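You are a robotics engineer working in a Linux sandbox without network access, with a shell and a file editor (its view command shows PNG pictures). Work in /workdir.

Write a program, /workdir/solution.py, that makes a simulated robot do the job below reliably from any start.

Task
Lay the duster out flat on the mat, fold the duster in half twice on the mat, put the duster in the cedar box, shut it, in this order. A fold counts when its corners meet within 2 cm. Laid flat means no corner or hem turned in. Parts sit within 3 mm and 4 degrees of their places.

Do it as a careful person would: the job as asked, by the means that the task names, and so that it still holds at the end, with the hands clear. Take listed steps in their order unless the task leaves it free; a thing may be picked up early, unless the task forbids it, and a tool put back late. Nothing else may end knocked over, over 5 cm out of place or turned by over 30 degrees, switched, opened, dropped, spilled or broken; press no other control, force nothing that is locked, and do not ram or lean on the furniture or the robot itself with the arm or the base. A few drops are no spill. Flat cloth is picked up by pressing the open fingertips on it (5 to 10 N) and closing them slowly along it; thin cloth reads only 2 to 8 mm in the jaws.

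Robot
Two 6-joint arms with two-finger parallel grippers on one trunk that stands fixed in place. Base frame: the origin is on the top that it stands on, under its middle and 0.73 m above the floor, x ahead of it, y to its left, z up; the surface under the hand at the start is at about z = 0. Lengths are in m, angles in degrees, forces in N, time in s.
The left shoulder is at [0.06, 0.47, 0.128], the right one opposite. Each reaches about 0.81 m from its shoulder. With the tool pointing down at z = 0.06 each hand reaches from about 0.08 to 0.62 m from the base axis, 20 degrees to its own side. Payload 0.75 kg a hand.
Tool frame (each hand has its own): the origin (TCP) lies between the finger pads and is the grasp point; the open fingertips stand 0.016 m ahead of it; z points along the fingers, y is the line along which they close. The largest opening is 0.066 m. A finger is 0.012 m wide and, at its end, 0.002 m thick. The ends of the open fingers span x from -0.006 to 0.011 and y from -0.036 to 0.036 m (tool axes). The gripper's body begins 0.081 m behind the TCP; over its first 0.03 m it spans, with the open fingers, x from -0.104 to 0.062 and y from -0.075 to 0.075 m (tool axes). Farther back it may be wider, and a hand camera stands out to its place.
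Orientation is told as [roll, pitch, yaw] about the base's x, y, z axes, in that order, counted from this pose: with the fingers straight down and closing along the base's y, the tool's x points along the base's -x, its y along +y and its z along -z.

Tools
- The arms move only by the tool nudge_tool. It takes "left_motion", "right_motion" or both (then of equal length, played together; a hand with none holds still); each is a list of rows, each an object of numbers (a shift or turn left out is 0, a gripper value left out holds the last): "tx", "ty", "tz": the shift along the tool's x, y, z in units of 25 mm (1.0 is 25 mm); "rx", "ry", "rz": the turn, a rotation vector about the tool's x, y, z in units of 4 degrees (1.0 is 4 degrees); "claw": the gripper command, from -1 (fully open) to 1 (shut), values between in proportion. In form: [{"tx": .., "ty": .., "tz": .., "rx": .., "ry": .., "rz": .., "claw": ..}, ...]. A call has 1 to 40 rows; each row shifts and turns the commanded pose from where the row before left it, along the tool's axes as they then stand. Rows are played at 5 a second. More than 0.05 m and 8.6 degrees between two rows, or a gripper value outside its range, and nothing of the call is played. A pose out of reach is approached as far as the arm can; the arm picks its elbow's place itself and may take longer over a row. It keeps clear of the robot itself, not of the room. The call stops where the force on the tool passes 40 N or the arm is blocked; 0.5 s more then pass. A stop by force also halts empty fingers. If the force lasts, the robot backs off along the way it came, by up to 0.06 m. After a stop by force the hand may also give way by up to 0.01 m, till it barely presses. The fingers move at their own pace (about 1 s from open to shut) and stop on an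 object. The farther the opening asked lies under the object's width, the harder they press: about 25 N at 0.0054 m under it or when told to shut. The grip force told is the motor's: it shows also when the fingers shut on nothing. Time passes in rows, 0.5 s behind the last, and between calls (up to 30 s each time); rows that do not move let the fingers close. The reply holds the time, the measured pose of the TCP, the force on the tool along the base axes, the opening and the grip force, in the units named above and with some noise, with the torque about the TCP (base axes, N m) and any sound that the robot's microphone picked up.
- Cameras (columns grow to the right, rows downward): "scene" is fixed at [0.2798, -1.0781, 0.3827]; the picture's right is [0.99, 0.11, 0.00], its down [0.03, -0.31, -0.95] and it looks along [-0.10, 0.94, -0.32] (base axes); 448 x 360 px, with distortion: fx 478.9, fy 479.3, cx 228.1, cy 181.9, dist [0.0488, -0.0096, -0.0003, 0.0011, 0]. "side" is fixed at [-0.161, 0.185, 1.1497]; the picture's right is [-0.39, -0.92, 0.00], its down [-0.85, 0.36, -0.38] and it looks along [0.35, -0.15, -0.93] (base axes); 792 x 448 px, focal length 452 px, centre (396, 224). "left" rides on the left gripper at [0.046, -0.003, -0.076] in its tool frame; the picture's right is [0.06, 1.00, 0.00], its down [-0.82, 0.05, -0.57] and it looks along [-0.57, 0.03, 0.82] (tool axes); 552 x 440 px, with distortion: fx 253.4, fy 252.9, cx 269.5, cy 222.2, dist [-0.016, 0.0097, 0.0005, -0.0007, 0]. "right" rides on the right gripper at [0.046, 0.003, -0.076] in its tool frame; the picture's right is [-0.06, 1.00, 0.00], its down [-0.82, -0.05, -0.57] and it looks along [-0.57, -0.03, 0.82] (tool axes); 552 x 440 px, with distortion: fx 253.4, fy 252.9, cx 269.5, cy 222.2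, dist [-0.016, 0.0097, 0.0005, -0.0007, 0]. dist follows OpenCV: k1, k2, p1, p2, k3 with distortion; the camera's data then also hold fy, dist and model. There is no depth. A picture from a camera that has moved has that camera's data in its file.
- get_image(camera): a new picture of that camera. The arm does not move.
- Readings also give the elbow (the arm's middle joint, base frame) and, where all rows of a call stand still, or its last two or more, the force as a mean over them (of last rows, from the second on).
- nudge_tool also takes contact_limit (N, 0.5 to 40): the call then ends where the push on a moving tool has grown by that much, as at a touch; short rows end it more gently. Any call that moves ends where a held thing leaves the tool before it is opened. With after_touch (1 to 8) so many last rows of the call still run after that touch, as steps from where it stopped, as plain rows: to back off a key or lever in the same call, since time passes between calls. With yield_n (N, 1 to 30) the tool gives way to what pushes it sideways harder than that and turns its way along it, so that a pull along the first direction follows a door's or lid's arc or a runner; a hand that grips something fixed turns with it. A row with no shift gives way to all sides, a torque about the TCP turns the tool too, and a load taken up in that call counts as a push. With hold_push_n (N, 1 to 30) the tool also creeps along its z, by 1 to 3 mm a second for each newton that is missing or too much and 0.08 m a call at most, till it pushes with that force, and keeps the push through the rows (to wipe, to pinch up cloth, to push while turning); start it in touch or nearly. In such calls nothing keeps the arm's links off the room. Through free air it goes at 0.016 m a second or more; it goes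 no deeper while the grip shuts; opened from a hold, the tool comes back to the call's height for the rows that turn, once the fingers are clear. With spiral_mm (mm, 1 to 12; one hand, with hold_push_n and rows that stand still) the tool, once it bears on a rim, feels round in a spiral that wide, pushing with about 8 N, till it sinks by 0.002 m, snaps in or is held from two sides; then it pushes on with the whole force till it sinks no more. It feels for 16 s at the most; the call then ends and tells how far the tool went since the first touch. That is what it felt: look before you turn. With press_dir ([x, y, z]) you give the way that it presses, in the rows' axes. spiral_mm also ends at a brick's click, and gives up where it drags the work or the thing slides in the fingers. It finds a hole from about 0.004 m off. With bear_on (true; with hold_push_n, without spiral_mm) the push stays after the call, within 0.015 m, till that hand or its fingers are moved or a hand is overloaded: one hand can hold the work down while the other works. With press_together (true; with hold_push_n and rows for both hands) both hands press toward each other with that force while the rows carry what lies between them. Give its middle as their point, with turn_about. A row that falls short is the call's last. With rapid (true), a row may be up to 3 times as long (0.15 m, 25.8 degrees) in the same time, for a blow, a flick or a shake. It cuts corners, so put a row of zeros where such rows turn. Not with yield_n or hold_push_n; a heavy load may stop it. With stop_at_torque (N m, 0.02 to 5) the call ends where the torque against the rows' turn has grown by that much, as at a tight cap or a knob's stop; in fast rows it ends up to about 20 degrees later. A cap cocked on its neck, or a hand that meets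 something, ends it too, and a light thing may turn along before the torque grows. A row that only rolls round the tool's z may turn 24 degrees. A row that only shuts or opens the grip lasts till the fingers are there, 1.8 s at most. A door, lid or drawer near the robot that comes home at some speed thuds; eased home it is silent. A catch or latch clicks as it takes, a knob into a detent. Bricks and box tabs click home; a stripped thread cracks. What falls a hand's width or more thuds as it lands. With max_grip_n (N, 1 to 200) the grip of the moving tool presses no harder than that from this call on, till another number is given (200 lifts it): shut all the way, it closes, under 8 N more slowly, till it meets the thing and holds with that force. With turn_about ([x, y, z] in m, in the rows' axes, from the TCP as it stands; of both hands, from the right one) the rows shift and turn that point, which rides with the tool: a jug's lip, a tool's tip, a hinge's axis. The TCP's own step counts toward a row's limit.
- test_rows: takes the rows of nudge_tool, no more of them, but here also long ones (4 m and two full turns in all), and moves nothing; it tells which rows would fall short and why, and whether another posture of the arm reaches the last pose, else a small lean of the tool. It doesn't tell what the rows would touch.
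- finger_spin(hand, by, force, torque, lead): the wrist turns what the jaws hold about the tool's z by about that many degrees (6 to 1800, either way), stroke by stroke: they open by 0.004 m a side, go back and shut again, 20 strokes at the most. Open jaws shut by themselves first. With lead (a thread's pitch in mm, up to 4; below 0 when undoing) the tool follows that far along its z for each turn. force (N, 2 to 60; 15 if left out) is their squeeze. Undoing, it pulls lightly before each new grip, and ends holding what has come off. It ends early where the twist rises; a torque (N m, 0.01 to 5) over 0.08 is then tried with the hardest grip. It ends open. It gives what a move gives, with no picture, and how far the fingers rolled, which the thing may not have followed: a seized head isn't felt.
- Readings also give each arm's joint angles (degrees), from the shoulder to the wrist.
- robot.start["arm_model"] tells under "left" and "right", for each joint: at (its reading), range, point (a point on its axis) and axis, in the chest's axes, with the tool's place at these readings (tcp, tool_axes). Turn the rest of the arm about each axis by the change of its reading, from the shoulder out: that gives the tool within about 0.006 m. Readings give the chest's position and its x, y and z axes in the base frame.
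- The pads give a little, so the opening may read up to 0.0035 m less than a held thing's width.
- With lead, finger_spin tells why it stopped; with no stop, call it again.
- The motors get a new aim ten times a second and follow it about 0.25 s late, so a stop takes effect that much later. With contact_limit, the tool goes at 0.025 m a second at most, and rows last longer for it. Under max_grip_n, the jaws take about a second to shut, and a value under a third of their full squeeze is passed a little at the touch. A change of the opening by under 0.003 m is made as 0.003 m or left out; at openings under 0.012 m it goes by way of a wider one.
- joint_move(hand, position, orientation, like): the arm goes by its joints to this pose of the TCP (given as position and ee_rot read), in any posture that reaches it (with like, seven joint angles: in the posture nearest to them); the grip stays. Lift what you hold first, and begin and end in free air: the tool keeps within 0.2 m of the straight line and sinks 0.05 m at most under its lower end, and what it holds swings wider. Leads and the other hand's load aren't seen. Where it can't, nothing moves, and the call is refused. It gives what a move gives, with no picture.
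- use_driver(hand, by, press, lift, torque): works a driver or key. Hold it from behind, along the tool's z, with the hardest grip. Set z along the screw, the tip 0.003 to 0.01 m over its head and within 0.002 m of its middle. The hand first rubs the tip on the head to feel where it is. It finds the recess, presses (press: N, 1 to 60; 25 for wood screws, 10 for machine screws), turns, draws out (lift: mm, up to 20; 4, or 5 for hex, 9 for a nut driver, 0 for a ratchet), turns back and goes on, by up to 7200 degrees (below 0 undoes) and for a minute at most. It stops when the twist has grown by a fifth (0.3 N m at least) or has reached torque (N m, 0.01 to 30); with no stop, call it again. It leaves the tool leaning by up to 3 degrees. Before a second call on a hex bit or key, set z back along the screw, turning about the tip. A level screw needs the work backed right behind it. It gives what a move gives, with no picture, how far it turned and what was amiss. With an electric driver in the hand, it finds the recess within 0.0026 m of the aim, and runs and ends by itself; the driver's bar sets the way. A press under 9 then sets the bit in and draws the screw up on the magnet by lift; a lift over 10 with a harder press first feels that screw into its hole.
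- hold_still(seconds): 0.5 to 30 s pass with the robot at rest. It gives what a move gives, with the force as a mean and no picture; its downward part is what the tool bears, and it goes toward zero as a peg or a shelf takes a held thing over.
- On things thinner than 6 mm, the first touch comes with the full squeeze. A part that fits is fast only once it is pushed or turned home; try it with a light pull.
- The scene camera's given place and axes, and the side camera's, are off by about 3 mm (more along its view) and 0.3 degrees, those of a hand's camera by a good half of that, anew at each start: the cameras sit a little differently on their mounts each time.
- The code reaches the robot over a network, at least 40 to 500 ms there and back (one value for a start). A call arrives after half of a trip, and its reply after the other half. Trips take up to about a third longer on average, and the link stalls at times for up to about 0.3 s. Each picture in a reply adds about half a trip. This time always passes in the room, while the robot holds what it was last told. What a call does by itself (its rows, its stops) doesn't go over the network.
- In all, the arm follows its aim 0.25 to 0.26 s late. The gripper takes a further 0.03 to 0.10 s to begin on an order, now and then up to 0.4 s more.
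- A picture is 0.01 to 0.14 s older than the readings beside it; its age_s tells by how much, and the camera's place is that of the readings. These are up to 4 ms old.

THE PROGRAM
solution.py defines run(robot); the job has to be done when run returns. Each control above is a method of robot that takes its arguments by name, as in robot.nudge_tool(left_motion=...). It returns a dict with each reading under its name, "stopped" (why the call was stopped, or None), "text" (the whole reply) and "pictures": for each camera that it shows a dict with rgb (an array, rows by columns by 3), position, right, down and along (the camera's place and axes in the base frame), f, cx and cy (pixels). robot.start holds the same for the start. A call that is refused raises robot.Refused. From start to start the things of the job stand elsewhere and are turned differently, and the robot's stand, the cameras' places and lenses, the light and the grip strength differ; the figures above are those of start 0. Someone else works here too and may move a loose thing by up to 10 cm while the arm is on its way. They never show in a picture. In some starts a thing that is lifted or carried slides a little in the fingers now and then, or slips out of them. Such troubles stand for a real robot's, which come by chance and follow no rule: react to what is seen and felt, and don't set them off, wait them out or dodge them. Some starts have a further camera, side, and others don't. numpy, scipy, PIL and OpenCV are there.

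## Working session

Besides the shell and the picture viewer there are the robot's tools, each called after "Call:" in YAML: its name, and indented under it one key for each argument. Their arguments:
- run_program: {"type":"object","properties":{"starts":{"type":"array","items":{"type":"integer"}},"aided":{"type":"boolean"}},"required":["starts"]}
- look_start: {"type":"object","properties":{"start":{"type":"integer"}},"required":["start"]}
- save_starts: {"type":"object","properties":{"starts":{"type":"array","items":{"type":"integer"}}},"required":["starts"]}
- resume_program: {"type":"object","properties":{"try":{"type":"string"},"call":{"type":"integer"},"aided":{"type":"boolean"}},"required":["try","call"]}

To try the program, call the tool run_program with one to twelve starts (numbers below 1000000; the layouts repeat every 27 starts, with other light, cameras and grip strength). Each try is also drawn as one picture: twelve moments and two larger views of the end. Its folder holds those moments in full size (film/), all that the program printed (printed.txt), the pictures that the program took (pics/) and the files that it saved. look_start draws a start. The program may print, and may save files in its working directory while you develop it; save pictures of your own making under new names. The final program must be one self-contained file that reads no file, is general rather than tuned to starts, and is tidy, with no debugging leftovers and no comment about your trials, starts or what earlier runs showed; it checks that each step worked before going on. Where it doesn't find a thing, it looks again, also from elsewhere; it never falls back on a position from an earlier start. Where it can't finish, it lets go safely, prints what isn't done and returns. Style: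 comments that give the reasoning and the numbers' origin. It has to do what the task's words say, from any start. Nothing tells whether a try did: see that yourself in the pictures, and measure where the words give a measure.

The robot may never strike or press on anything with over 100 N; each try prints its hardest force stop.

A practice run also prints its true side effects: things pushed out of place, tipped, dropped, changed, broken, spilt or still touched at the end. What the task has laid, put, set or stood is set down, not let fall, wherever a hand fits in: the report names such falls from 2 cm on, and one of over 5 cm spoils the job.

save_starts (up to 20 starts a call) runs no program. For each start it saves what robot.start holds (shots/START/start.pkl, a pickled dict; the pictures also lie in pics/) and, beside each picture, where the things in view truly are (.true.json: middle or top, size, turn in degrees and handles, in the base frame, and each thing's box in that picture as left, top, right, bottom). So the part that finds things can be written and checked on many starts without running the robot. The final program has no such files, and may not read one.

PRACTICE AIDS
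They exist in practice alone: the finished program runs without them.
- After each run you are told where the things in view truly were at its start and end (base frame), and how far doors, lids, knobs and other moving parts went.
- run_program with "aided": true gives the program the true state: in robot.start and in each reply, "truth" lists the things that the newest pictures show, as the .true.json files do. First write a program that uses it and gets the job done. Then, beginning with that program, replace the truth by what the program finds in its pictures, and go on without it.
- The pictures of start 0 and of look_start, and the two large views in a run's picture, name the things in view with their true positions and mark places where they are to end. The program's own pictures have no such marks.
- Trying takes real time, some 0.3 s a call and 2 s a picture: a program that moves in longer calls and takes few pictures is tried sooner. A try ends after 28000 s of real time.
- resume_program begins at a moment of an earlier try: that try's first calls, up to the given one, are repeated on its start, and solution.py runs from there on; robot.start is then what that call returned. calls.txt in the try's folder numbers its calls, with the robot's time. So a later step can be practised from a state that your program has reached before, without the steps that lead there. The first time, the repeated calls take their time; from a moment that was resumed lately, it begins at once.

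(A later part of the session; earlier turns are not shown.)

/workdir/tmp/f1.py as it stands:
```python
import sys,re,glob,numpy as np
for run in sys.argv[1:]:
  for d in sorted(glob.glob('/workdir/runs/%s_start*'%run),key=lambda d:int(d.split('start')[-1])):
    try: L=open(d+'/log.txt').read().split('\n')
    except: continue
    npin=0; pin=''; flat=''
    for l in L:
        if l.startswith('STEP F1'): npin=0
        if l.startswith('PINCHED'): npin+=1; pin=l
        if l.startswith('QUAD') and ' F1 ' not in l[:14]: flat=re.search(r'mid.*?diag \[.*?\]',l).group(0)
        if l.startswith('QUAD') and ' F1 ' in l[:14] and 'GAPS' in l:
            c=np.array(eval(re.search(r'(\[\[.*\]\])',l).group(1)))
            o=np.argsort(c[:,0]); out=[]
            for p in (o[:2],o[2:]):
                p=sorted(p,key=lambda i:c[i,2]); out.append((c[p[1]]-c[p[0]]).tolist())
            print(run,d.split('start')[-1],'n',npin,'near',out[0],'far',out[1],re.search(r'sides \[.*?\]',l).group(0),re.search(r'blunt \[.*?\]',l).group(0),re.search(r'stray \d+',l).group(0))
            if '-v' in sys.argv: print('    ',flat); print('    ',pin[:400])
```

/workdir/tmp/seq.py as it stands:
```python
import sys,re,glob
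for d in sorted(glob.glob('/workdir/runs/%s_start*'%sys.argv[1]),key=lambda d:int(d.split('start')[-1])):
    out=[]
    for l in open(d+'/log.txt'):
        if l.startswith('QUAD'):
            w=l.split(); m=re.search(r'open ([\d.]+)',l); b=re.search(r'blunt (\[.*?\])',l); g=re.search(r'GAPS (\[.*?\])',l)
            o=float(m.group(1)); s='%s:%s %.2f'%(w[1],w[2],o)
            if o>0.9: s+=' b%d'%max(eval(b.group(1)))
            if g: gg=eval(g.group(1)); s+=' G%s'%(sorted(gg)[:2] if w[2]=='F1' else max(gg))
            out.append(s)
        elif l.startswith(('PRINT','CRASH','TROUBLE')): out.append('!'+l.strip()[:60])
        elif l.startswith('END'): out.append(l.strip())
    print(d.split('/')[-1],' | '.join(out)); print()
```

```bash
cd /workdir && python3 tmp/seq.py 095; python3 tmp/f1.py 095; python3 tmp/f2.py 095
```

```text
095_start60 1:start 0.37 | 2:corner 0.46 | 3:ends 0.55 | 4:hem-m 0.57 | 5:hem-m 0.56 | 6:corner 0.31 | 7:ends 0.36 | 8:hem 0.47 | 9:hem-m 0.52 | 10:hem-m 0.55 | 11:corner 0.57 | 12:ends-m 0.53 | 13:ends-m 0.54 | 14:corner 0.30 | 15:ends 0.52 | 16:hem 1.01 b7 | 17:hem 1.01 b6 | 18:F1 0.51 G[7, 14] | 19:F2 0.27 G23 | 20:box 0.25 G20 | !PRINT Done: the duster is folded twice and lies in the shut  | END t985 #541

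095_start61 1:start 0.33 | 2:corner 0.49 | 3:ends 0.59 | 4:hem 1.00 b15 | 5:brush 0.98 b14 | 6:hem 0.92 b18 | 7:hem 0.93 b38 | 8:brush 0.96 b43 | 9:brush 0.96 b46 | 10:brush 0.94 b49 | 11:flip 0.88 | 12:hem 0.97 b16 | 13:brush 0.97 b17 | 14:hem 1.01 b10 | 15:brush 1.01 b7 | 16:slide 1.03 b6 | 17:slide 1.03 b9 | 18:F1 0.52 G[11, 18] | 19:F2 0.27 G16 | 20:box 0.24 G18 | !PRINT Gave up: the duster came unfolded in the box.  Not don | END t1002 #533

095_start62 1:start 0.27 | 2:corner 0.49 | 3:ends 0.49 | 4:hem 0.73 | 5:ends 0.51 | 6:hem 0.80 | 7:hem 1.00 b4 | 8:hem 1.01 b6 | 9:hem 1.01 b6 | 10:slide 1.02 b5 | 11:slide 1.03 b5 | 12:F1 0.51 G[4, 5] | 13:F2 0.27 G32 | !PRINT Gave up: the fold's corners do not meet.  Not done: fo | END t746 #410

095_start63 1:start 0.35 | 2:corner 0.47 | 3:ends 0.53 | 4:hem 1.00 b5 | 5:hem 1.00 b7 | 6:F1 0.52 G[7, 13] | 7:F2 0.28 G34 | !PRINT Gave up: the fold's corners do not meet.  Not done: fo | END t343 #184

095_start64 1:start 0.37 | 2:corner 0.49 | 3:ends 0.55 | 4:hem 1.02 b25 | 5:brush 1.02 b26 | 6:hem 1.02 b21 | 7:brush 1.02 b20 | 8:brush 1.02 b19 | 9:flip 0.84 | 10:hem-m 0.78 | 11:hem 0.84 | 12:hem 1.01 b21 | 13:hem 1.01 b18 | 14:brush 0.94 b13 | 15:hem 1.02 b11 | 16:brush 0.99 b4 | 17:flip 0.81 | !PRINT Gave up: the duster will not lie flat.  Not done: lay  | END t813 #486

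095_start65 1:start 0.38 | 2:corner 0.42 | 3:ends 0.47 | 4:hem 0.62 | 5:hem 1.01 b6 | 6:hem 1.01 b7 | 7:F1 0.52 G[8, 26] | 8:F2 0.28 G31 | !PRINT Gave up: the fold's corners do not meet.  Not done: fo | END t398 #227

095_start66 1:start 0.34 | 2:corner 0.36 | 3:ends 0.46 | 4:hem 0.98 b8 | 5:brush 0.98 b8 | 6:brush 0.98 b8 | 7:hem 1.03 b12 | 8:brush 0.96 b4 | 9:flip 0.82 | 10:hem 0.99 b8 | 11:hem 0.88 | 12:hem-m 0.84 | 13:hem 1.00 b13 | 14:brush 1.00 b10 | 15:hem 1.03 b10 | 16:brush 0.99 b6 | 17:flip 0.83 | 18:hem 1.02 b11 | !PRINT Gave up: the duster will not lie flat.  Not done: lay  | END t899 #468

095_start67 1:start 0.29 | 2:corner 0.38 | 3:ends 0.44 | 4:hem 0.99 b9 | 5:hem 0.97 b48 | 6:brush 0.98 b50 | 7:hem 1.00 b13 | 8:brush 0.98 b16 | 9:brush 0.98 b13 | 10:flip 0.81 | 11:hem 1.03 b9 | 12:slide 1.03 b9 | 13:brush 1.03 b8 | 14:brush 1.04 b8 | 15:F1 0.54 G[6, 19] | 16:F2 0.27 G27 | !PRINT Gave up: the fold's corners do not meet.  Not done: fo | END t735 #467

095_start68 1:start 0.33 | 2:corner 0.47 | 3:ends 0.52 | 4:hem-m 0.54 | 5:corner 0.42 | 6:ends 0.54 | 7:hem 0.82 | 8:hem 0.97 b16 | 9:hem 1.02 b16 | 10:brush 1.03 b9 | 11:hem 1.03 b5 | 12:slide 1.04 b6 | 13:slide 1.05 b4 | 14:F1 0.52 G[4, 14] | 15:F2 0.27 G15 | !PRINT Gave up: the fold's corners do not meet.  Not done: fo | END t685 #389

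095_start69 1:start 0.34 | 2:corner 0.50 | 3:ends 0.56 | 4:hem 0.55 | 5:ends 0.54 | 6:hem 0.64 | 7:hem 0.98 b29 | 8:hem 0.89 | 9:hem 0.92 b17 | 10:brush 0.92 b14 | 11:brush 0.94 b4 | 12:hem 1.02 b8 | 13:slide 1.03 b7 | 14:slide 1.02 b8 | 15:F1 0.50 G[11, 20] | 16:F2 0.27 G33 | 17:box 0.23 G37 | !PRINT Gave up: the duster came unfolded in the box.  Not don | END t886 #468

095_start70 1:start 0.33 | 2:corner 0.32 | 3:ends 0.51 | 4:hem-m 0.52 | 5:hem-m 0.53 | 6:corner 0.18 | 7:corner 0.23 | 8:corner 0.24 | 9:corner 0.36 | 10:ends 0.37 | 11:corner 0.36 | 12:ends 0.48 | 13:hem 0.58 | 14:hem 0.83 | 15:hem 0.98 b19 | 16:brush 0.99 b17 | 17:hem 1.00 b17 | !PRINT Gave up: the duster will not lie flat.  Not done: lay  | END t777 #423

095_start71 1:start 0.32 | 2:corner 0.55 | 3:ends 0.53 | 4:hem 0.96 b21 | 5:brush 0.98 b8 | 6:hem 0.96 b25 | 7:brush 0.97 b32 | 8:flip 0.81 | 9:hem 1.02 b6 | 10:slide 1.03 b5 | 11:slide 1.03 b6 | 12:F1 0.52 G[4, 7] | 13:F2 0.27 G18 | 14:box 0.25 G17 | !PRINT Done: the duster is folded twice and lies in the shut  | END t747 #383

095 60 n 1 near [-4, -1, 6] far [-5, -9, 11] sides [268, 135, 275, 136] blunt [5, 6, 3, 2] stray 6
095 61 n 1 near [1, -5, 10] far [-9, -6, 14] sides [274, 135, 276, 136] blunt [6, 9, 3, 3] stray 8
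095 62 n 1 near [0, -3, 4] far [3, 2, 1] sides [268, 133, 276, 135] blunt [4, 3, 3, 3] stray 5
095 63 n 1 near [-6, -2, 2] far [8, 10, 0] sides [276, 133, 274, 136] blunt [4, 9, 1, 6] stray 7
095 65 n 1 near [7, -1, 4] far [16, -20, 0] sides [273, 136, 274, 136] blunt [6, 6, 5, 3] stray 5
095 67 n 1 near [6, 6, 17] far [4, -5, 1] sides [267, 141, 279, 140] blunt [4, 3, 3, 3] stray 3
095 68 n 1 near [0, -4, 2] far [-7, -5, 11] sides [267, 136, 277, 137] blunt [2, 4, 3, 2] stray 4
095 69 n 1 near [2, -20, 0] far [0, -7, 9] sides [268, 137, 270, 131] blunt [4, 5, 1, 1] stray 5
095 71 n 1 near [-3, -3, 1] far [2, 7, 0] sides [265, 138, 279, 136] blunt [3, 2, 1, 4] stray 5
095 60 G 23 shift [-11, 19] seen-true [1, 0] N moves [-7, 7] hold [7, -32] F-seen [6, -5] | F-N [14, -12] a [-4, -1] [-4, 1, 4] b [-5, -9] [-4, -2] [0, 2, -14]
095 61 G 16 shift [2, 18] seen-true [-2, 0] N moves [-2, 2] hold [11, -32] F-seen [8, -6] | F-N [8, -8] a [1, -5] [3, -1, 1] b [-9, -6] [-14, 1] [2, 2, -8]
095 62 G 32 shift [-21, 19] seen-true [6, -4] N moves [-2, 8] hold [2, -42] F-seen [8, -12] | F-N [15, -24] a [0, -3] [-1, -2, 2] b [3, 2] [-5, -3] [5, -3, -3]
095 63 G 34 shift [-12, 16] seen-true [-2, 0] N moves [-8, 8] hold [6, -38] F-seen [16, -12] | F-N [20, -20] a [-6, -2] [-6, 0, 2] b [8, 10] [9, 3] [-5, 1, 4]
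095 65 G 31 shift [-14, 20] seen-true [-2, 1] N moves [-7, 11] hold [2, -36] F-seen [9, -6] | F-N [14, -16] a [7, -1] [5, 0, 1] b [16, -20] [-3, -2] [-10, -3, -13]
095 67 G 27 shift [-22, 10] seen-true [-6, -2] N moves [-10, 0] hold [22, -32] F-seen [6, -14] | F-N [11, -16] a [6, 6] [5, 3, 12] b [4, -5] [3, 0] [-11, 0, -3]
095 68 G 15 shift [-15, 5] seen-true [4, -4] N moves [2, 4] hold [20, -32] F-seen [0, -8] | F-N [3, -15] a [0, -4] [0, -2, 2] b [-7, -5] [-6, 1] [0, 0, -2]
095 69 G 33 shift [-12, -4] seen-true [3, -11] N moves [-9, 0] hold [18, -32] F-seen [1, -6] | F-N [13, -17] a [2, -20] [0, -19, 0] b [0, -7] [2, 2] [-8, 3, -7]
095 71 G 18 shift [-15, 1] seen-true [0, -2] N moves [-6, 3] hold [24, -26] F-seen [-2, -5] | F-N [4, -10] a [-3, -3] [-2, -3, 2] b [2, 7] [-1, 1] [12, -2, 5]
```

```bash
cd /workdir && wc -l src/*.py && cat src/75_fold.py
```

```text
    96 src/10_base.py
   286 src/20_arm.py
    85 src/30_view.py
   172 src/40_mat.py
   167 src/50_cloth.py
   123 src/55_box.py
   176 src/58_scout.py
   304 src/60_hands.py
   120 src/70_flat.py
   210 src/75_fold.py
    60 src/80_lid.py
   275 src/90_job.py
  2074 total
# ---------------------------------------------------------------- plans for folding and stowing

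def first_folds(rig, flat, place):
    """Pinched up by the middles of its side hems, the cloth hangs in two equal halves: that is the fold.

    The hands then turn a quarter and lay it over to the left.  They lean outward just enough to
    pinch at the same time: one pinch alone would pull the cloth askew.
    """
    right, left = flat.at(0.5, 0), flat.at(0.5, 1)
    along = unit(left - right)
    spots = left - 0.022 * along, right + 0.022 * along
    for end_y, way, crease, lean in itertools.product((0.095, 0.075, 0.055), (0.18, 0.16), (180, 0), (10, 13)):
        # The lower half goes round the outside of the bend, so it is given 4 mm more than the upper one.
        grips = {arm: Grip(spot + 0.002 * heading(crease), attitude(bearing(along) + 90 + 90 * side_of(arm), lean))
                 for arm, spot in zip(rig.arms, spots)}
        end = place + vec(-0.004, end_y)
        if hands_gap(*(grip.pose(0.005) for grip in grips.values())) >= HANDS_APART:
            yield lambda: Lay(grips, 0.044, 0.13, end - vec(0, way), end, wrap(crease - bearing(along)))


class TurnOver:
    """A plan for the second fold: the strip's far end is turned over onto its near end.

    A pinch from above would leave the lower layer behind, and a finger pushed under the cloth would
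    shift it.  So the left hand pinches the crease, which joins the layers, and lifts it until the far
    end stands on its hems like a ramp.  The right hand's jaws go round the ramp's foot.  The ramp is
    lowered onto one finger while the other rolls on top, and they take the corners by their faces.
    """

    BITE = 0.03
    # The holds, as distances from the far edge and from the strip's side.
    CREASE_HOLD, CORNER_HOLD = (0.04, 0.022), (0.03, 0.03)
    # The left fingertips on their way up: how far they have gone toward the hems, their height and tilt.
    RAMP = ((0.0, 0.015, 0), (0.005, 0.03, 25), (0.015, 0.055, 25), (0.03, 0.078, 20), (0.047, 0.1, 12))
    # The right hand's inner fingertip as the ramp comes down: its distances from where the far edge
    # and the hems lay, and its height; then the hand's heading, tilt and roll.
    ROLL = ((0.009, 0.056, 0.016, 170, 46, 10), (0.011, 0.043, 0.013, 164, 48, 35),
            (0.014, 0.032, 0.011, 157, 49, 62), (0.019, 0.026, 0.009, 150, 50, 90))

    def __init__(self, rig, strip, near_end, lean):
        left, right = rig.arms
        ahead = self.ahead = unit(strip.at(1, 0.5) - strip.at(0, 0.5))
        aside = self.aside = across(ahead)
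        yaw = bearing(ahead)

        def tilted(tilt, turn, lean):
            return rotation(-vec(ahead, 0) * np.radians(tilt)) @ attitude(yaw + turn, lean)

        # The strip is first drawn ahead, so that the left hand ends clear of the mast.
        self.drag = ahead * max(0.01, near_end - strip.at(0, 1)[0])
        self.target = strip.at(0, 0) + self.drag
        self.starts, self.ends = {}, {}
        for arm, side, (depth, inset) in ((left, 1, self.CREASE_HOLD), (right, 0, self.CORNER_HOLD)):
            inward = -side_of(arm) * inset * aside
            self.starts[arm] = strip.at(1, side) - depth * ahead + inward
            self.ends[arm] = strip.at(0, side) + self.drag + depth * ahead + inward
        # The inner finger stays put, while the outer one pushes the crease up against it.
        self.grips = {left: Grip(self.starts[left] + aside * self.BITE / 2, attitude(yaw, lean), -aside)}
        self.lift = [tip_pose(vec(self.starts[left] - way * aside, height), tilted(tilt, 0, lean))
                     for way, height, tilt in self.RAMP]
        roll = [skimming(strip.at(1, 0) - depth * ahead + inset * aside, beak(heading(yaw + turn), tilt, -roll),
                         FULL_OPENING, height) for depth, inset, height, turn, tilt, roll in self.ROLL]
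        self.before = shifted(roll[0], vec(0.04 * ahead, 0.002))
        self.lowering = [dict(zip(rig.arms, poses)) for poses in zip(self.lift[::-1], roll)]
        # Each hand's axes at the turn's start, top and end.  Both keep their wrists outward.
        self.axes = {left: (tilted(25, 0, lean), tilted(0, -90, 44), tilted(35, -180, 20)),
                     right: (roll[-1][:3, :3], tilted(0, 90, 38), beak(heading(yaw + 30), 45, 90))}
        self.heights = {left: (0.03, 0.02), right: (0.02, 0.012)}

    def arc(self, shares, shift=0.0):
        """Stages of the turn.  It is flatter than a half circle, so the cloth never pulls taut."""
        stages = []
        for share in shares:
            stages.append({})
            for arm, axes in self.axes.items():
                start, end = self.starts[arm] + self.drag, self.ends[arm] + shift
                half = int(share > 0.5)
                R = between(pose_of(0, axes[half]), pose_of(0, axes[half + 1]), 2 * share - half)[:3, :3]
                height = np.interp(share, (0, 1), self.heights[arm]) + 0.33 * norm(end - start) * np.sin(np.pi * share)
                stages[-1][arm] = tip_pose(vec(start + (end - start) * (1 - np.cos(np.pi * share)) / 2, height), R)
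        return stages

    def reach_in(self, rig):
        return rig.route({rig.right: shifted(self.before, vec(-0.02 * self.aside, 0.05))}) + [{rig.right: self.before}]

    def stages(self, rig):
        lift = [{rig.left: pose} for pose in self.lift]
        return (approach(rig, hover(self.grips)) + lift[:1] + self.reach_in(rig) + lift[1:] + self.lowering
                + self.arc(np.linspace(0, 1, 9)))

    def take(self, rig):
        left, right = rig.arms
        if (not pinch(rig, self.grips, self.BITE) or rig.move({left: self.lift[0]}, speed=0.06)
                or rig.follow(self.reach_in(rig), speed=0.2) or rig.move({left: self.lift[1:]}, speed=0.08)):
            return False
        rig.settle({left: self.lift[-1], right: self.before}, within=0.002, tries=2)
        # Each aim stays ahead of its hand by what friction and weight hold the hand back.
        leads = {arm: arm.aim @ inverse(arm.pose) for arm in rig.arms}
        for stages in (self.lowering[:1], self.lowering[1:]):
            if rig.follow([{arm: leads[arm] @ pose for arm, pose in stage.items()} for stage in stages], speed=0.06):
                return False
        rig.settle(self.lowering[-1], within=0.003, tries=1)
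        # Two flat layers read 2.4 mm, and one reads half of that.
        if shut_beak(rig, right) and holding([left]) and right.width > 0.0017:
            return True
        draw_out(rig, [right])
        return False

    def corner_shift(self, view):
        """How far the near corner lies from where it is expected: the stiff crease pushes it about."""
        chart = Chart(self.target, 0.14, 0.001)
        cloth = chart.draw(view, (hues(view)[0] > ORANGE) & (view.rgb[..., 0] > 0.4 * view.arm.grey[0]), 0.002) > 0.5
        places = chart.places[grow(shrink(cloth, 1), 1)] - self.target
        if len(places):
            shift = places[np.argmin(places @ (self.ahead + self.aside))]
            if norm(shift) < 0.06:
                return shift
        return vec(0, 0)

    def carry(self, rig):
        """True if the cloth stayed in both hands until it lay."""
        if rig.follow(self.arc(np.linspace(0, 0.87, 8)), speed=0.1) or not holding(rig.arms):
            return False
        last, = self.arc([1.0], self.corner_shift(rig.look(rig.right)))
        rig.move(last, speed=0.06)
        rig.settle(last, tries=2)
        draw_out(rig, rig.arms)
        return True


def second_folds(rig, strip, place):
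    for near_end, lean in itertools.product((-0.105, -0.09), (30, 36)):
        yield lambda: TurnOver(rig, strip, place[0] + near_end, lean)


class Stow:
    """A plan: the left hand takes the packet well inside its left side and lays it into the box.

    Held on a crease, the layers would fan out as they hang; held far from both creases, they cannot.
    But cloth does not slide up a finger.  So the right hand first nips the closed corner, which stands
    off the mat, and lifts it: the left hand's finger then gets under that side without touching it.
    """

    OPENING, LIFT = 0.04, 0.055             # of the right hand
    # The fingertips' way down, as (distance past the box's middle, height).  The packet hangs 0.09 m
    # below them: its low end brushes over the rim, and so trails when it lands.
    WAY_IN = ((-0.12, 0.19), (-0.12, 0.16), (-0.08, 0.135), (-0.045, 0.105), (-0.015, 0.072), (0.005, 0.047),
              (0.02, 0.035))
    OFF_MIDDLE = 0.013                      # how much nearer than the side's middle the left hand holds

    def __init__(self, rig, packet, box, skew):
        left, right = rig.arms
        ahead, out = unit(packet.at(1, 0.5) - packet.at(0, 0.5)), unit(packet.at(1, 1) - packet.middle)
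        aside, yaw = across(ahead), bearing(ahead)
        reach = packet.outline.rim @ out
        corner = packet.outline.rim[reach > reach.max() - 0.015].mean(0)
        corner = corner + out * (reach.max() - corner @ out)
        self.nip, self.R = [corner + 0.012 * out, corner - 0.018 * out], beak(heading(yaw + 180 - skew), 45, -90)
        self.before = {right: skimming(self.nip[0], self.R, self.OPENING, 0.012)}
        # As it lifts, the right hand swings its wrist out of the left one's way.
        self.lift = tip_pose(vec(self.nip[1] - 0.006 * out, self.LIFT), beak(heading(yaw + 165 - skew), 68, -90))
        edge, R = packet.at(0.5, 1) - 0.012 * out, beak(-aside, 45, 90)
        self.entry, *self.run = [skimming(edge + way * aside, R, FULL_OPENING, height)
                                 for way, height in ((0.022, 0.012), (0.022, 0.006), (-0.025, 0.006))]
        inward = heading(yaw + 90 + wrap(box[1] - yaw, 90))
        held, middle = tip_of(self.run[-1])[:2], box[0] + self.OFF_MIDDLE * across(inward)
        way_in = [tip_pose(vec(middle + way * inward, height), beak(-inward, 35, 90)) for way, height in self.WAY_IN]
        self.way = [tip_pose(vec(held - 0.005 * aside, 0.06), R), tip_pose(vec(held - 0.03 * aside, 0.13), R),
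                    tip_pose(vec((held + tip_of(way_in[0])[:2]) / 2, 0.185), R)] + way_in

    def stages(self, rig):
        left, right = rig.arms
        return (approach(rig, self.before) + [{right: self.lift}] + approach(rig, {left: self.entry})
                + [{left: self.run[-1]}, {right: shifted(self.lift, -0.05 * self.lift[:3, 2])}]
                + [{left: pose} for pose in self.way])

    def take(self, rig):
        left, right = rig.arms
        come_to(rig, self.before, self.OPENING)
        # Lower than 3 mm the fingertip sticks on the mat; the packet's corner is 10 mm high and more.
        if (scoop(rig, right, *(skimming(place, self.R, self.OPENING, 0.004) for place in self.nip))
                and not rig.move({right: self.lift}, speed=0.06) and holding([right])):
            rig.settle({right: self.lift}, tries=1)
            come_to(rig, {left: self.entry}, FULL_OPENING)
            lead = left.aim[:3, 3] - left.pose[:3, 3]
            if not rig.move({left: [shifted(pose, lead) for pose in self.run]}, speed=0.04):
                for _ in range(3):
                    if not rig.play({left: [(None, now) for now in vec(np.linspace(left.width, 0, 8)[1:], 0, 0)]}):
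                        break
            if not holding([left]):
                draw_out(rig, [left])
        draw_out(rig, [right])
        return holding([left]) and left.width < 0.012

    def carry(self, rig):
        """True if the packet stayed in the hand until it lay in the box."""
        arm = rig.left
        rig.travel({rig.right: resting_pose(rig.right)})
        if rig.move({arm: self.way}, speed=0.1) or not holding([arm]):
            return False
        pose = arm.aim
        upward = pose[:3, 1] * np.sign(pose[2, 1])
        rig.play({arm: [(shifted(pose, upward * opening / 2), opening) for opening in (0.007, 0.014, 0.02, 0.02)]})
        rig.move({arm: [shifted(arm.aim, -pose[:3, 2] * way) for way in (0.03, 0.1)]}, speed=0.07)
        return True


def stows(rig, packet, box):
    for skew in (15, 25, 35):
        yield lambda: Stow(rig, packet, box, skew)
```

```bash
cd /workdir && cat src/90_job.py src/70_flat.py
```

```text
# ---------------------------------------------------------------- the job

MOST_LAYS = 60          # in all; a duster that behaves needs four or five
MOST_ROUNDS = 5         # of laying out, folding and stowing


class Job:
    STEPS = ("lay the duster out flat", "fold it once", "fold it again", "put it in the box", "shut the box")

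    def __init__(self, robot):
        self.rig = Rig(robot)
        self.scout = Scout(self.rig)
        self.chance = np.random.default_rng(0)
        self.done = 0                       # how many of the steps hold
        self.lays = 0
        self.last_seen = self.box = None
        self.hem_laid = 0.0                 # the bearing of the hem that was laid last
        self.brushed = []                   # where corners have been brushed since the last lay

    @property
    def place(self):
        """The flat duster's middle: as near as the mast allows, and wholly on the mat."""
        return self.scout.on_mat(0.06, -0.015)

    def lowest(self, place):
        return LID_ON_BOX + 0.016 if self.scout.wooden(place) else 0.015

    def let_go(self):
        let_go(self.rig, self.rig.arms, self.lowest)

    def look(self, radius=0.19, height=0.003):
        outline = self.scout.duster(self.last_seen, radius, height)
        self.last_seen = outline.middle
        return outline

    def find_box(self):
        self.box = self.scout.find("box", box_in, [] if self.box is None else [self.box[0]])

    def within_box(self, places):
        """How far these places lie inside the box's walls."""
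        middle, yaw = self.box
        return BOX_INNER / 2 - np.abs((places - middle) @ spin("z", yaw)[:2, :2]).max(-1)

    def shift_onto_mat(self, quad):
        """The shift that puts all corners 6 mm inside the mat's edge; zero if they are on it."""
        corners, room = self.scout.from_mat(quad.corners), MAT_SIZE / 2
        if np.abs(corners).max() < room - 0.002:
            return vec(0, 0)
        shift = np.minimum(room - 0.008 - corners.max(0), 0) + np.maximum(0.008 - room - corners.min(0), 0)
        return self.scout.calibration.mat[:2, :2] @ shift

    # ------------------------------------------------------------ laying out

    def fetches(self, outline):
        """Plans that bring the cloth back to the mat from the box or from its board."""
        self.find_box()
        places, depth = outline.chart.places[outline.mask], outline.depth[outline.mask]
        # The open fingers need 35 mm to the walls, on either side of them.
        free = np.abs(self.within_box(places) + 0.004) > 0.04
        spot = places[np.argmax(np.minimum(depth, 0.03) + 0.03 * free)]
        floor = BOX_FLOOR if self.scout.wooden(spot) else 0.0
        for turn in (0, 90):
            yield from one_handed(self.rig.left, spot, heading(self.box[1] + turn), self.place, floor)

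    def ways_to_spread(self, outline, history):
        """The next moves, best first, as (kind, plans).

        Hung by a corner, the heap shows the corner across from it.  Hung by those two, it shows a
        whole hem.  Hung by a hem, it opens; each further hem takes out what the last one left.
        """
        rig, lays = self.rig, [None] + [kind for kind in history if kind not in ("missed", "slide", "brush")]
        last, place = lays[-1], self.place + vec(0, self.chance.uniform(-0.005, 0.005))
        stuck = lays[-3:] == ["hem"] * 3 and outline.openness < 0.8
        deep = last == "hem" and outline.openness < 0.62
        # A corner that neither brushing nor a further lay has opened is curled under the cloth.
        flip = [kind for kind, _ in itertools.groupby(history) if kind != "missed"][-3:] == ["brush", "hem", "brush"]
        if (last in ("ends", "hem") or outline.openness > 0.7) and not stuck:
            hems = []
            for doubt, first, end in outline.hems():
                way = bearing(outline.rim[end] - outline.rim[first])
                if last == "ends":
                    # That lay leaves a triangle: its far side is a bend, its left side a single hem.
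                    doubt += 9 * (abs(wrap(way - 90)) < 20) - 3 * (abs(wrap(way + 135)) < 30)
                elif last in ("hem", "flip"):
                    # The hem that was just laid keeps what its pinches have caught.
                    doubt += 1.5 * (abs(wrap(way - self.hem_laid)) < 45)
                hems.append((doubt, first, end))
            for rank, (doubt, first, end) in enumerate(sorted(hems)):
                if doubt < 4.5:
                    # With the best hem out of reach, the cloth goes where both hands reach all of it.
                    goal = place + min(rank, 1) * vec(0.05, 0.065)
                    yield "flip" if flip else "hem", lays_by_a_hem(rig, outline, goal, first, end, flip, deep)
        # Pinched across its weave, cloth may shear instead of rising, so a miss is not repeated as it was.
        skew = 35 * (history[-1:] == ["missed"])
        if last == "corner" or (last != "ends" and outline.openness > 0.45):
            yield "ends", lays_by_both_ends(rig, outline, place, skew)
        yield "corner", lays_by_a_corner(rig, outline, place, skew)

    def ways_to_finish(self, quad, history):
        """The moves for a cloth that lies open but for a corner, or flat but over the mat's edge."""
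        if quad.is_flat() and history[-3:] != ["slide"] * 3:
            yield "slide", slides(self.rig, quad, self.shift_onto_mat(quad))
        for index in np.argsort(-quad.blunt):
            corner = quad.corners[index]
            if quad.is_open() and quad.blunt[index] > 0.008 and all(norm(corner - done) > 0.05 for done in self.brushed):
                self.brushed.append(corner)
                yield "brush", brushes(self.rig, quad, index)

    def next_move(self, quad, history):
        outline = quad.outline
        self.scout.rest()
        if self.scout.wooden(outline.chart.places[outline.mask]).mean() < 0.5:
            moves = itertools.chain(self.ways_to_finish(quad, history), self.ways_to_spread(outline, history))
            if history[-2:] == ["missed"] * 2:
                moves = [("corner", lays_from_anywhere(self.rig, outline, self.place, self.chance))]
            for kind, makers in moves:
                plan = first_feasible(self.rig, makers, self.scout.wooden)
                if plan:
                    return kind, plan
        plan = first_feasible(self.rig, self.fetches(outline))
        if plan is None:
            raise Trouble("no hand can take hold of the duster where it lies")
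        return "fetch", plan

    def make_move(self, kind, plan):
        """Tells what became of the move: its kind, 'missed' or 'lost'."""
        if kind in ("slide", "brush"):
            plan.carry(self.rig)
            return kind
        if not plan.take(self.rig):
            return "missed"
        self.last_seen, self.brushed = self.place, []
        # A hem is laid briskly, so that the far corners keep trailing.
        if not plan.carry(self.rig, 0.4 if kind in ("hem", "flip") else 0.22):
            return "lost"
        if kind in ("hem", "flip"):
            self.hem_laid = 90 * np.sign(plan.end[0] - plan.start[0])
            smooth_and_let_go(self.rig, plan.turned, plan.bite)
        return kind

    def lay_out(self):
        history = []
        while True:
            quad = Quad(self.look())
            if quad.is_flat() and not self.shift_onto_mat(quad).any():
                quad = self.scout.inspect(quad)
                if quad.is_flat() and not self.shift_onto_mat(quad).any():
                    return quad
            if self.lays == MOST_LAYS:
                raise Trouble("the duster will not lie flat")
            self.lays += 1
            move = self.next_move(quad, history)
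            try:
                history.append(self.make_move(*move))
            except Trouble:
                history.append("missed")
            self.let_go()

    # ------------------------------------------------------------ folding and stowing

    def attempt(self, plan):
        """True if the hands got hold of the cloth and kept it to the end."""
        try:
            return plan.take(self.rig) and plan.carry(self.rig)
        except Trouble:
            return False

    def fold(self, quad, folds, before, after):
        """Folds a cloth that measures 'before' into one that measures 'after'."""
        for _ in range(3):
            self.scout.rest()
            plan = first_feasible(self.rig, folds(self.rig, quad, self.place), self.scout.wooden)
            if plan is None:
                raise Trouble("the hands cannot fold the duster where it lies")
            if self.attempt(plan):
                self.last_seen = self.place + vec(-0.03 * (after == PACKET), 0.035)
            self.let_go()
            quad = Quad(self.look(0.17, 0.005))
            if quad.is_folded(*after) and norm(self.shift_onto_mat(quad)) < 0.02:
                return quad
            if not quad.is_folded(*before):
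                break
        raise Trouble("the fold's corners do not meet")

    def stow(self, packet):
        for _ in range(3):
            self.find_box()
            self.scout.rest()
            plan = first_feasible(self.rig, stows(self.rig, packet, self.box))
            if plan is None:
                raise Trouble("the hands cannot take the folded duster where it lies")
            if self.attempt(plan):
                return self.check_stowed()
            self.let_go()
            packet = Quad(self.look(0.12, 0.005))
            if not packet.is_folded(*PACKET) or self.scout.wooden(packet.middle):
                break
        raise Trouble("the folded duster was not carried to the box")

    def check_stowed(self):
        self.find_box()
        self.last_seen = self.box[0]
        outline = Outline(self.box[0], BOX_FLOOR + 0.006, self.scout.wooden)
        outline.add(self.rig.left.view)
        if outline.mask is None or self.within_box(outline.close().rim).min() < -0.004:
            raise Trouble("the duster is not wholly in the box")
        if not Quad(outline).is_folded(*PACKET, arch=0.035):
            raise Trouble("the duster came unfolded in the box")

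    def fold_into_box(self):
        """A step that fails has spoiled the ones before it, so they are done again."""
        for rounds_left in reversed(range(MOST_ROUNDS)):
            try:
                self.done = 0
                quad = self.lay_out()
                self.done = 1
                quad = self.fold(quad, first_folds, SQUARE, STRIP)
                self.done = 2
                quad = self.fold(quad, second_folds, STRIP, PACKET)
                self.done = 3
                self.stow(quad)
                self.done = 4
                return
            except Trouble as trouble:
                if not rounds_left or self.lays == MOST_LAYS:
                    raise
                print(f"Starting over: {trouble}.")
                self.let_go()

    # ------------------------------------------------------------ shutting

    def lid_seen(self, view):
        """The lid's middle, its yaw, and the height of its upper face: on the board or on the box."""
        for height in (LID_ON_BOARD, LID_ON_BOX):
            found = lid_in(view, height)
            if found and abs(found[2]) < 0.02:
                return found[0], found[1], height + found[2]
        return None

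    def shut(self):
        guesses = []
        for _ in range(6):
            middle, yaw, height = self.scout.find("lid", self.lid_seen, guesses)
            on_box = height > (LID_ON_BOARD + LID_ON_BOX) / 2
            # A lid whose plug has not entered stands 3 mm or more too high.
            if on_box and height < LID_ON_BOX + 0.002 and norm(middle - self.box[0]) < 0.006:
                self.done = 5
                return
            level = max(height, LID_ON_BOX) if on_box else LID_ON_BOARD
            plan = first_feasible(self.rig, (lambda: Shut(self.rig.left, (middle, yaw), level, self.box, hand_yaw)
                                             for hand_yaw in (-45, -70, -20, 0, -90)))
            if plan is None:
                raise Trouble("the hand cannot take the lid where it lies")
            plan.carry(self.rig)
            guesses = [self.box[0], middle]
        raise Trouble("the lid does not go home")

    def withdraw(self):
        self.let_go()
        self.scout.rest()


def run(robot):
    job = Job(robot)
    try:
        job.scout.calibrate()
        job.fold_into_box()
        job.shut()
        print("Done: the duster is folded twice and lies in the shut box.")
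    except Trouble as trouble:
        print(f"Gave up: {trouble}.  Not done: {'; '.join(Job.STEPS[job.done:])}.")
    try:
        job.withdraw()
    except Trouble as trouble:
        print(f"The hands could not be drawn back: {trouble}.")
# ---------------------------------------------------------------- plans for laying the duster out

# Where two pinches lie close together, the hands get past each other by leaning in opposite ways.
LEAN_PAIRS = ((None, None), ((25,), (-25,)), ((25,), (25,)), ((-25,), (25,)), ((35,), (35,)), ((35,), (-25,)))


def corner_spot(outline, index, inset, aside=0.0):
    """A spot this far inside a corner of the rim, and the direction that leads in."""
    corner = outline.rim[index]
    near = outline.chart.places[outline.mask]
    inward = unit(near[np.linalg.norm(near - corner, axis=1) < 0.07].mean(0) - corner)
    return corner + inset * inward + aside * across(inward), inward


def one_handed(arm, spot, inward, place, floor=0.0):
    """Plans that hang the cloth from one pinch and draw it across the mat from left to right."""
    start, end = place + vec(0.06, 0.2), place + vec(0.05, -0.08 if side_of(arm) > 0 else -0.21)
    for turn in (wrap(90 - bearing(inward)), 0.0):
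        for grip in grips_at(arm, spot, across(inward), floor=floor):
            yield lambda: Lay({arm: grip}, 0.05, 0.35, start, end, turn)


def lays_by_a_corner(rig, outline, place, skew):
    """One hand hangs the cloth by a corner: the corner across from it then trails."""
    angles = outline.angles(0.07)
    corners = sorted(outline.corners(), key=lambda i: angles[i] + 300 * norm(outline.rim[i] - place))
    for spot, inward in [corner_spot(outline, i, 0.042) for i in corners] + [(outline.middle, vec(0, -1))]:
        for arm in sorted(rig.arms, key=lambda arm: norm(spot - arm.shoulder[:2])):
            yield from one_handed(arm, spot, heading(bearing(inward) + skew), place)


def lays_from_anywhere(rig, outline, place, chance):
    """Where the corners give no hold, any spot well inside the rim will stir the heap."""
    spots = outline.chart.places[outline.depth > min(0.03, 0.8 * outline.depth.max())]
    for spot in chance.choice(spots, 6):
        for arm in sorted(rig.arms, key=lambda arm: norm(spot - arm.shoulder[:2])):
            yield from one_handed(arm, spot, heading(chance.uniform(0, 180)), place)


def two_handed(rig, ends, place, hang, bite, trailing=None):
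    """Plans for two pinches given as (spot, closing, slide); the cloth is laid toward 'trailing' of them."""
    options = []
    for left, right in (ends, ends[::-1]):
        turn = wrap(90 - bearing(left[0] - right[0]))
        outward = trailing is None or heading(bearing(trailing) + turn)[0] < 0
        if abs(turn) < 115:
            options.append((abs(turn) + 60 * outward, left, right, turn, outward))
    for _, left, right, turn, outward in sorted(options, key=lambda option: option[0]):
        # Toward the robot the lay ends close to the mast, so the hands lean away from it.
        for short, leans in itertools.product((0.0, 0.015, 0.03), LEAN_PAIRS):
            start, end = (place + vec(x, 0) for x in ((-0.08 + short, 0.2 - short) if outward
                                                      else (0.24, 0.005 - SIDE / 2 + short)))
            ahead = None if trailing is None else 0 if outward else -18
            for grips in itertools.product(*(grips_at(arm, *spot, leans=lean)
                                             for arm, spot, lean in zip(rig.arms, (left, right), leans))):
                yield lambda: Lay(dict(zip(rig.arms, grips)), bite, hang, start, end, turn, ahead)


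def lays_by_a_hem(rig, outline, place, first, last, flip, deep):
    """Both hands take a hem by its ends and close along it; with 'flip' they lay it the other side up.

    Right at the edge a pinch takes all layers.  A deep one, farther in, takes the uppermost alone.
    """
    run = outline.stretch_of_rim(first, last)
    along = unit(run[-1] - run[0])
    bite, insets, ends = 0.036 if deep else 0.044, (0.026, 0.02) if deep else (0.012, 0.016), []
    for points, way in ((run, along), (run[::-1], -along)):
        # Both fingertips have to land on the cloth, also where the corner is pointed.
        for steps, inset in itertools.product(range(20 if deep else 14, 32), insets):
            skew = wrap(bearing(points[steps + 11] - points[steps - 11]) - bearing(way))
            closing = heading(bearing(way) + np.clip(skew, -10, 10))
            spot = points[steps] + inset * across(along)
            if outline.inside([spot + closing * bite / 2, spot - closing * bite / 2]).min() > 0.0055:
                break
        ends.append((spot, closing, way * (not deep)))
    return two_handed(rig, ends, place, 0.245, bite, across(-along if flip else along))


def lays_by_both_ends(rig, outline, place, skew):
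    """Both hands take the points farthest apart, which leaves the two other corners hanging.

    One pinch sits beside the line between them, so that those corners do not cover each other.
    """
    gaps = np.linalg.norm(outline.rim[:, None] - outline.rim, axis=2)
    tips = sorted(np.unravel_index(gaps.argmax(), gaps.shape), key=lambda i: outline.angles(0.05)[i])
    along = unit(outline.rim[tips[1]] - outline.rim[tips[0]])
    narrow = corner_spot(outline, tips[0], 0.04)[0]
    for aside in (0.028, -0.028, 0.018, -0.018, 0.0):
        broad = corner_spot(outline, tips[1], 0.035 + abs(aside), aside)[0]
        if outline.inside([broad + across(along) * side for side in (0.022, -0.022)]).min() > 0.004:
            break
    ends = [(spot, heading(bearing(along) + 90 + skew), (0, 0)) for spot in (narrow, broad)]
    return two_handed(rig, ends, place, 0.225, 0.05)


def wipes(rig, strokes, plan=Wipe):
    """Plans for two strokes given as (spot, shift); the left hand takes the one farther left."""
    strokes = sorted(strokes, key=lambda stroke: -stroke[0][1])
    for closing in (vec(0, 1), vec(1, 1), vec(1, -1), vec(1, 0)):
        for grips in itertools.product(*(grips_at(arm, spot, closing) for arm, (spot, _) in zip(rig.arms, strokes))):
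            yield lambda: plan({arm: (grip, shift) for arm, grip, (_, shift) in zip(rig.arms, grips, strokes)})


def slides(rig, quad, shift):
    """Both hands draw the flat cloth along by the side that leads."""
    lead = np.argmax((quad.corners + np.roll(quad.corners, -1, 0)) @ shift)
    first, last = quad.corners[lead], quad.corners[(lead + 1) % 4]
    along = unit(last - first)
    shift = shift + 0.007 * unit(shift)     # the soft joints give that much before the cloth moves
    return wipes(rig, [(spot + 0.035 * across(along), shift) for spot in (first + 0.04 * along, last - 0.04 * along)])


def brushes(rig, quad, index):
    """A corner that has curled over onto the cloth stays so when the cloth hangs: it is brushed outward."""
    corner = quad.corners[index]
    inward = unit(quad.middle - corner)
    way = 0.025 + 2 * quad.blunt[index]
    for far, aside in ((0.26, 0), (0.19, 0.1), (0.19, -0.1)):
        yield from wipes(rig, [(corner + way * inward, -way * inward),
                               (corner + far * inward + aside * across(inward), vec(0, 0))], Brush)
```

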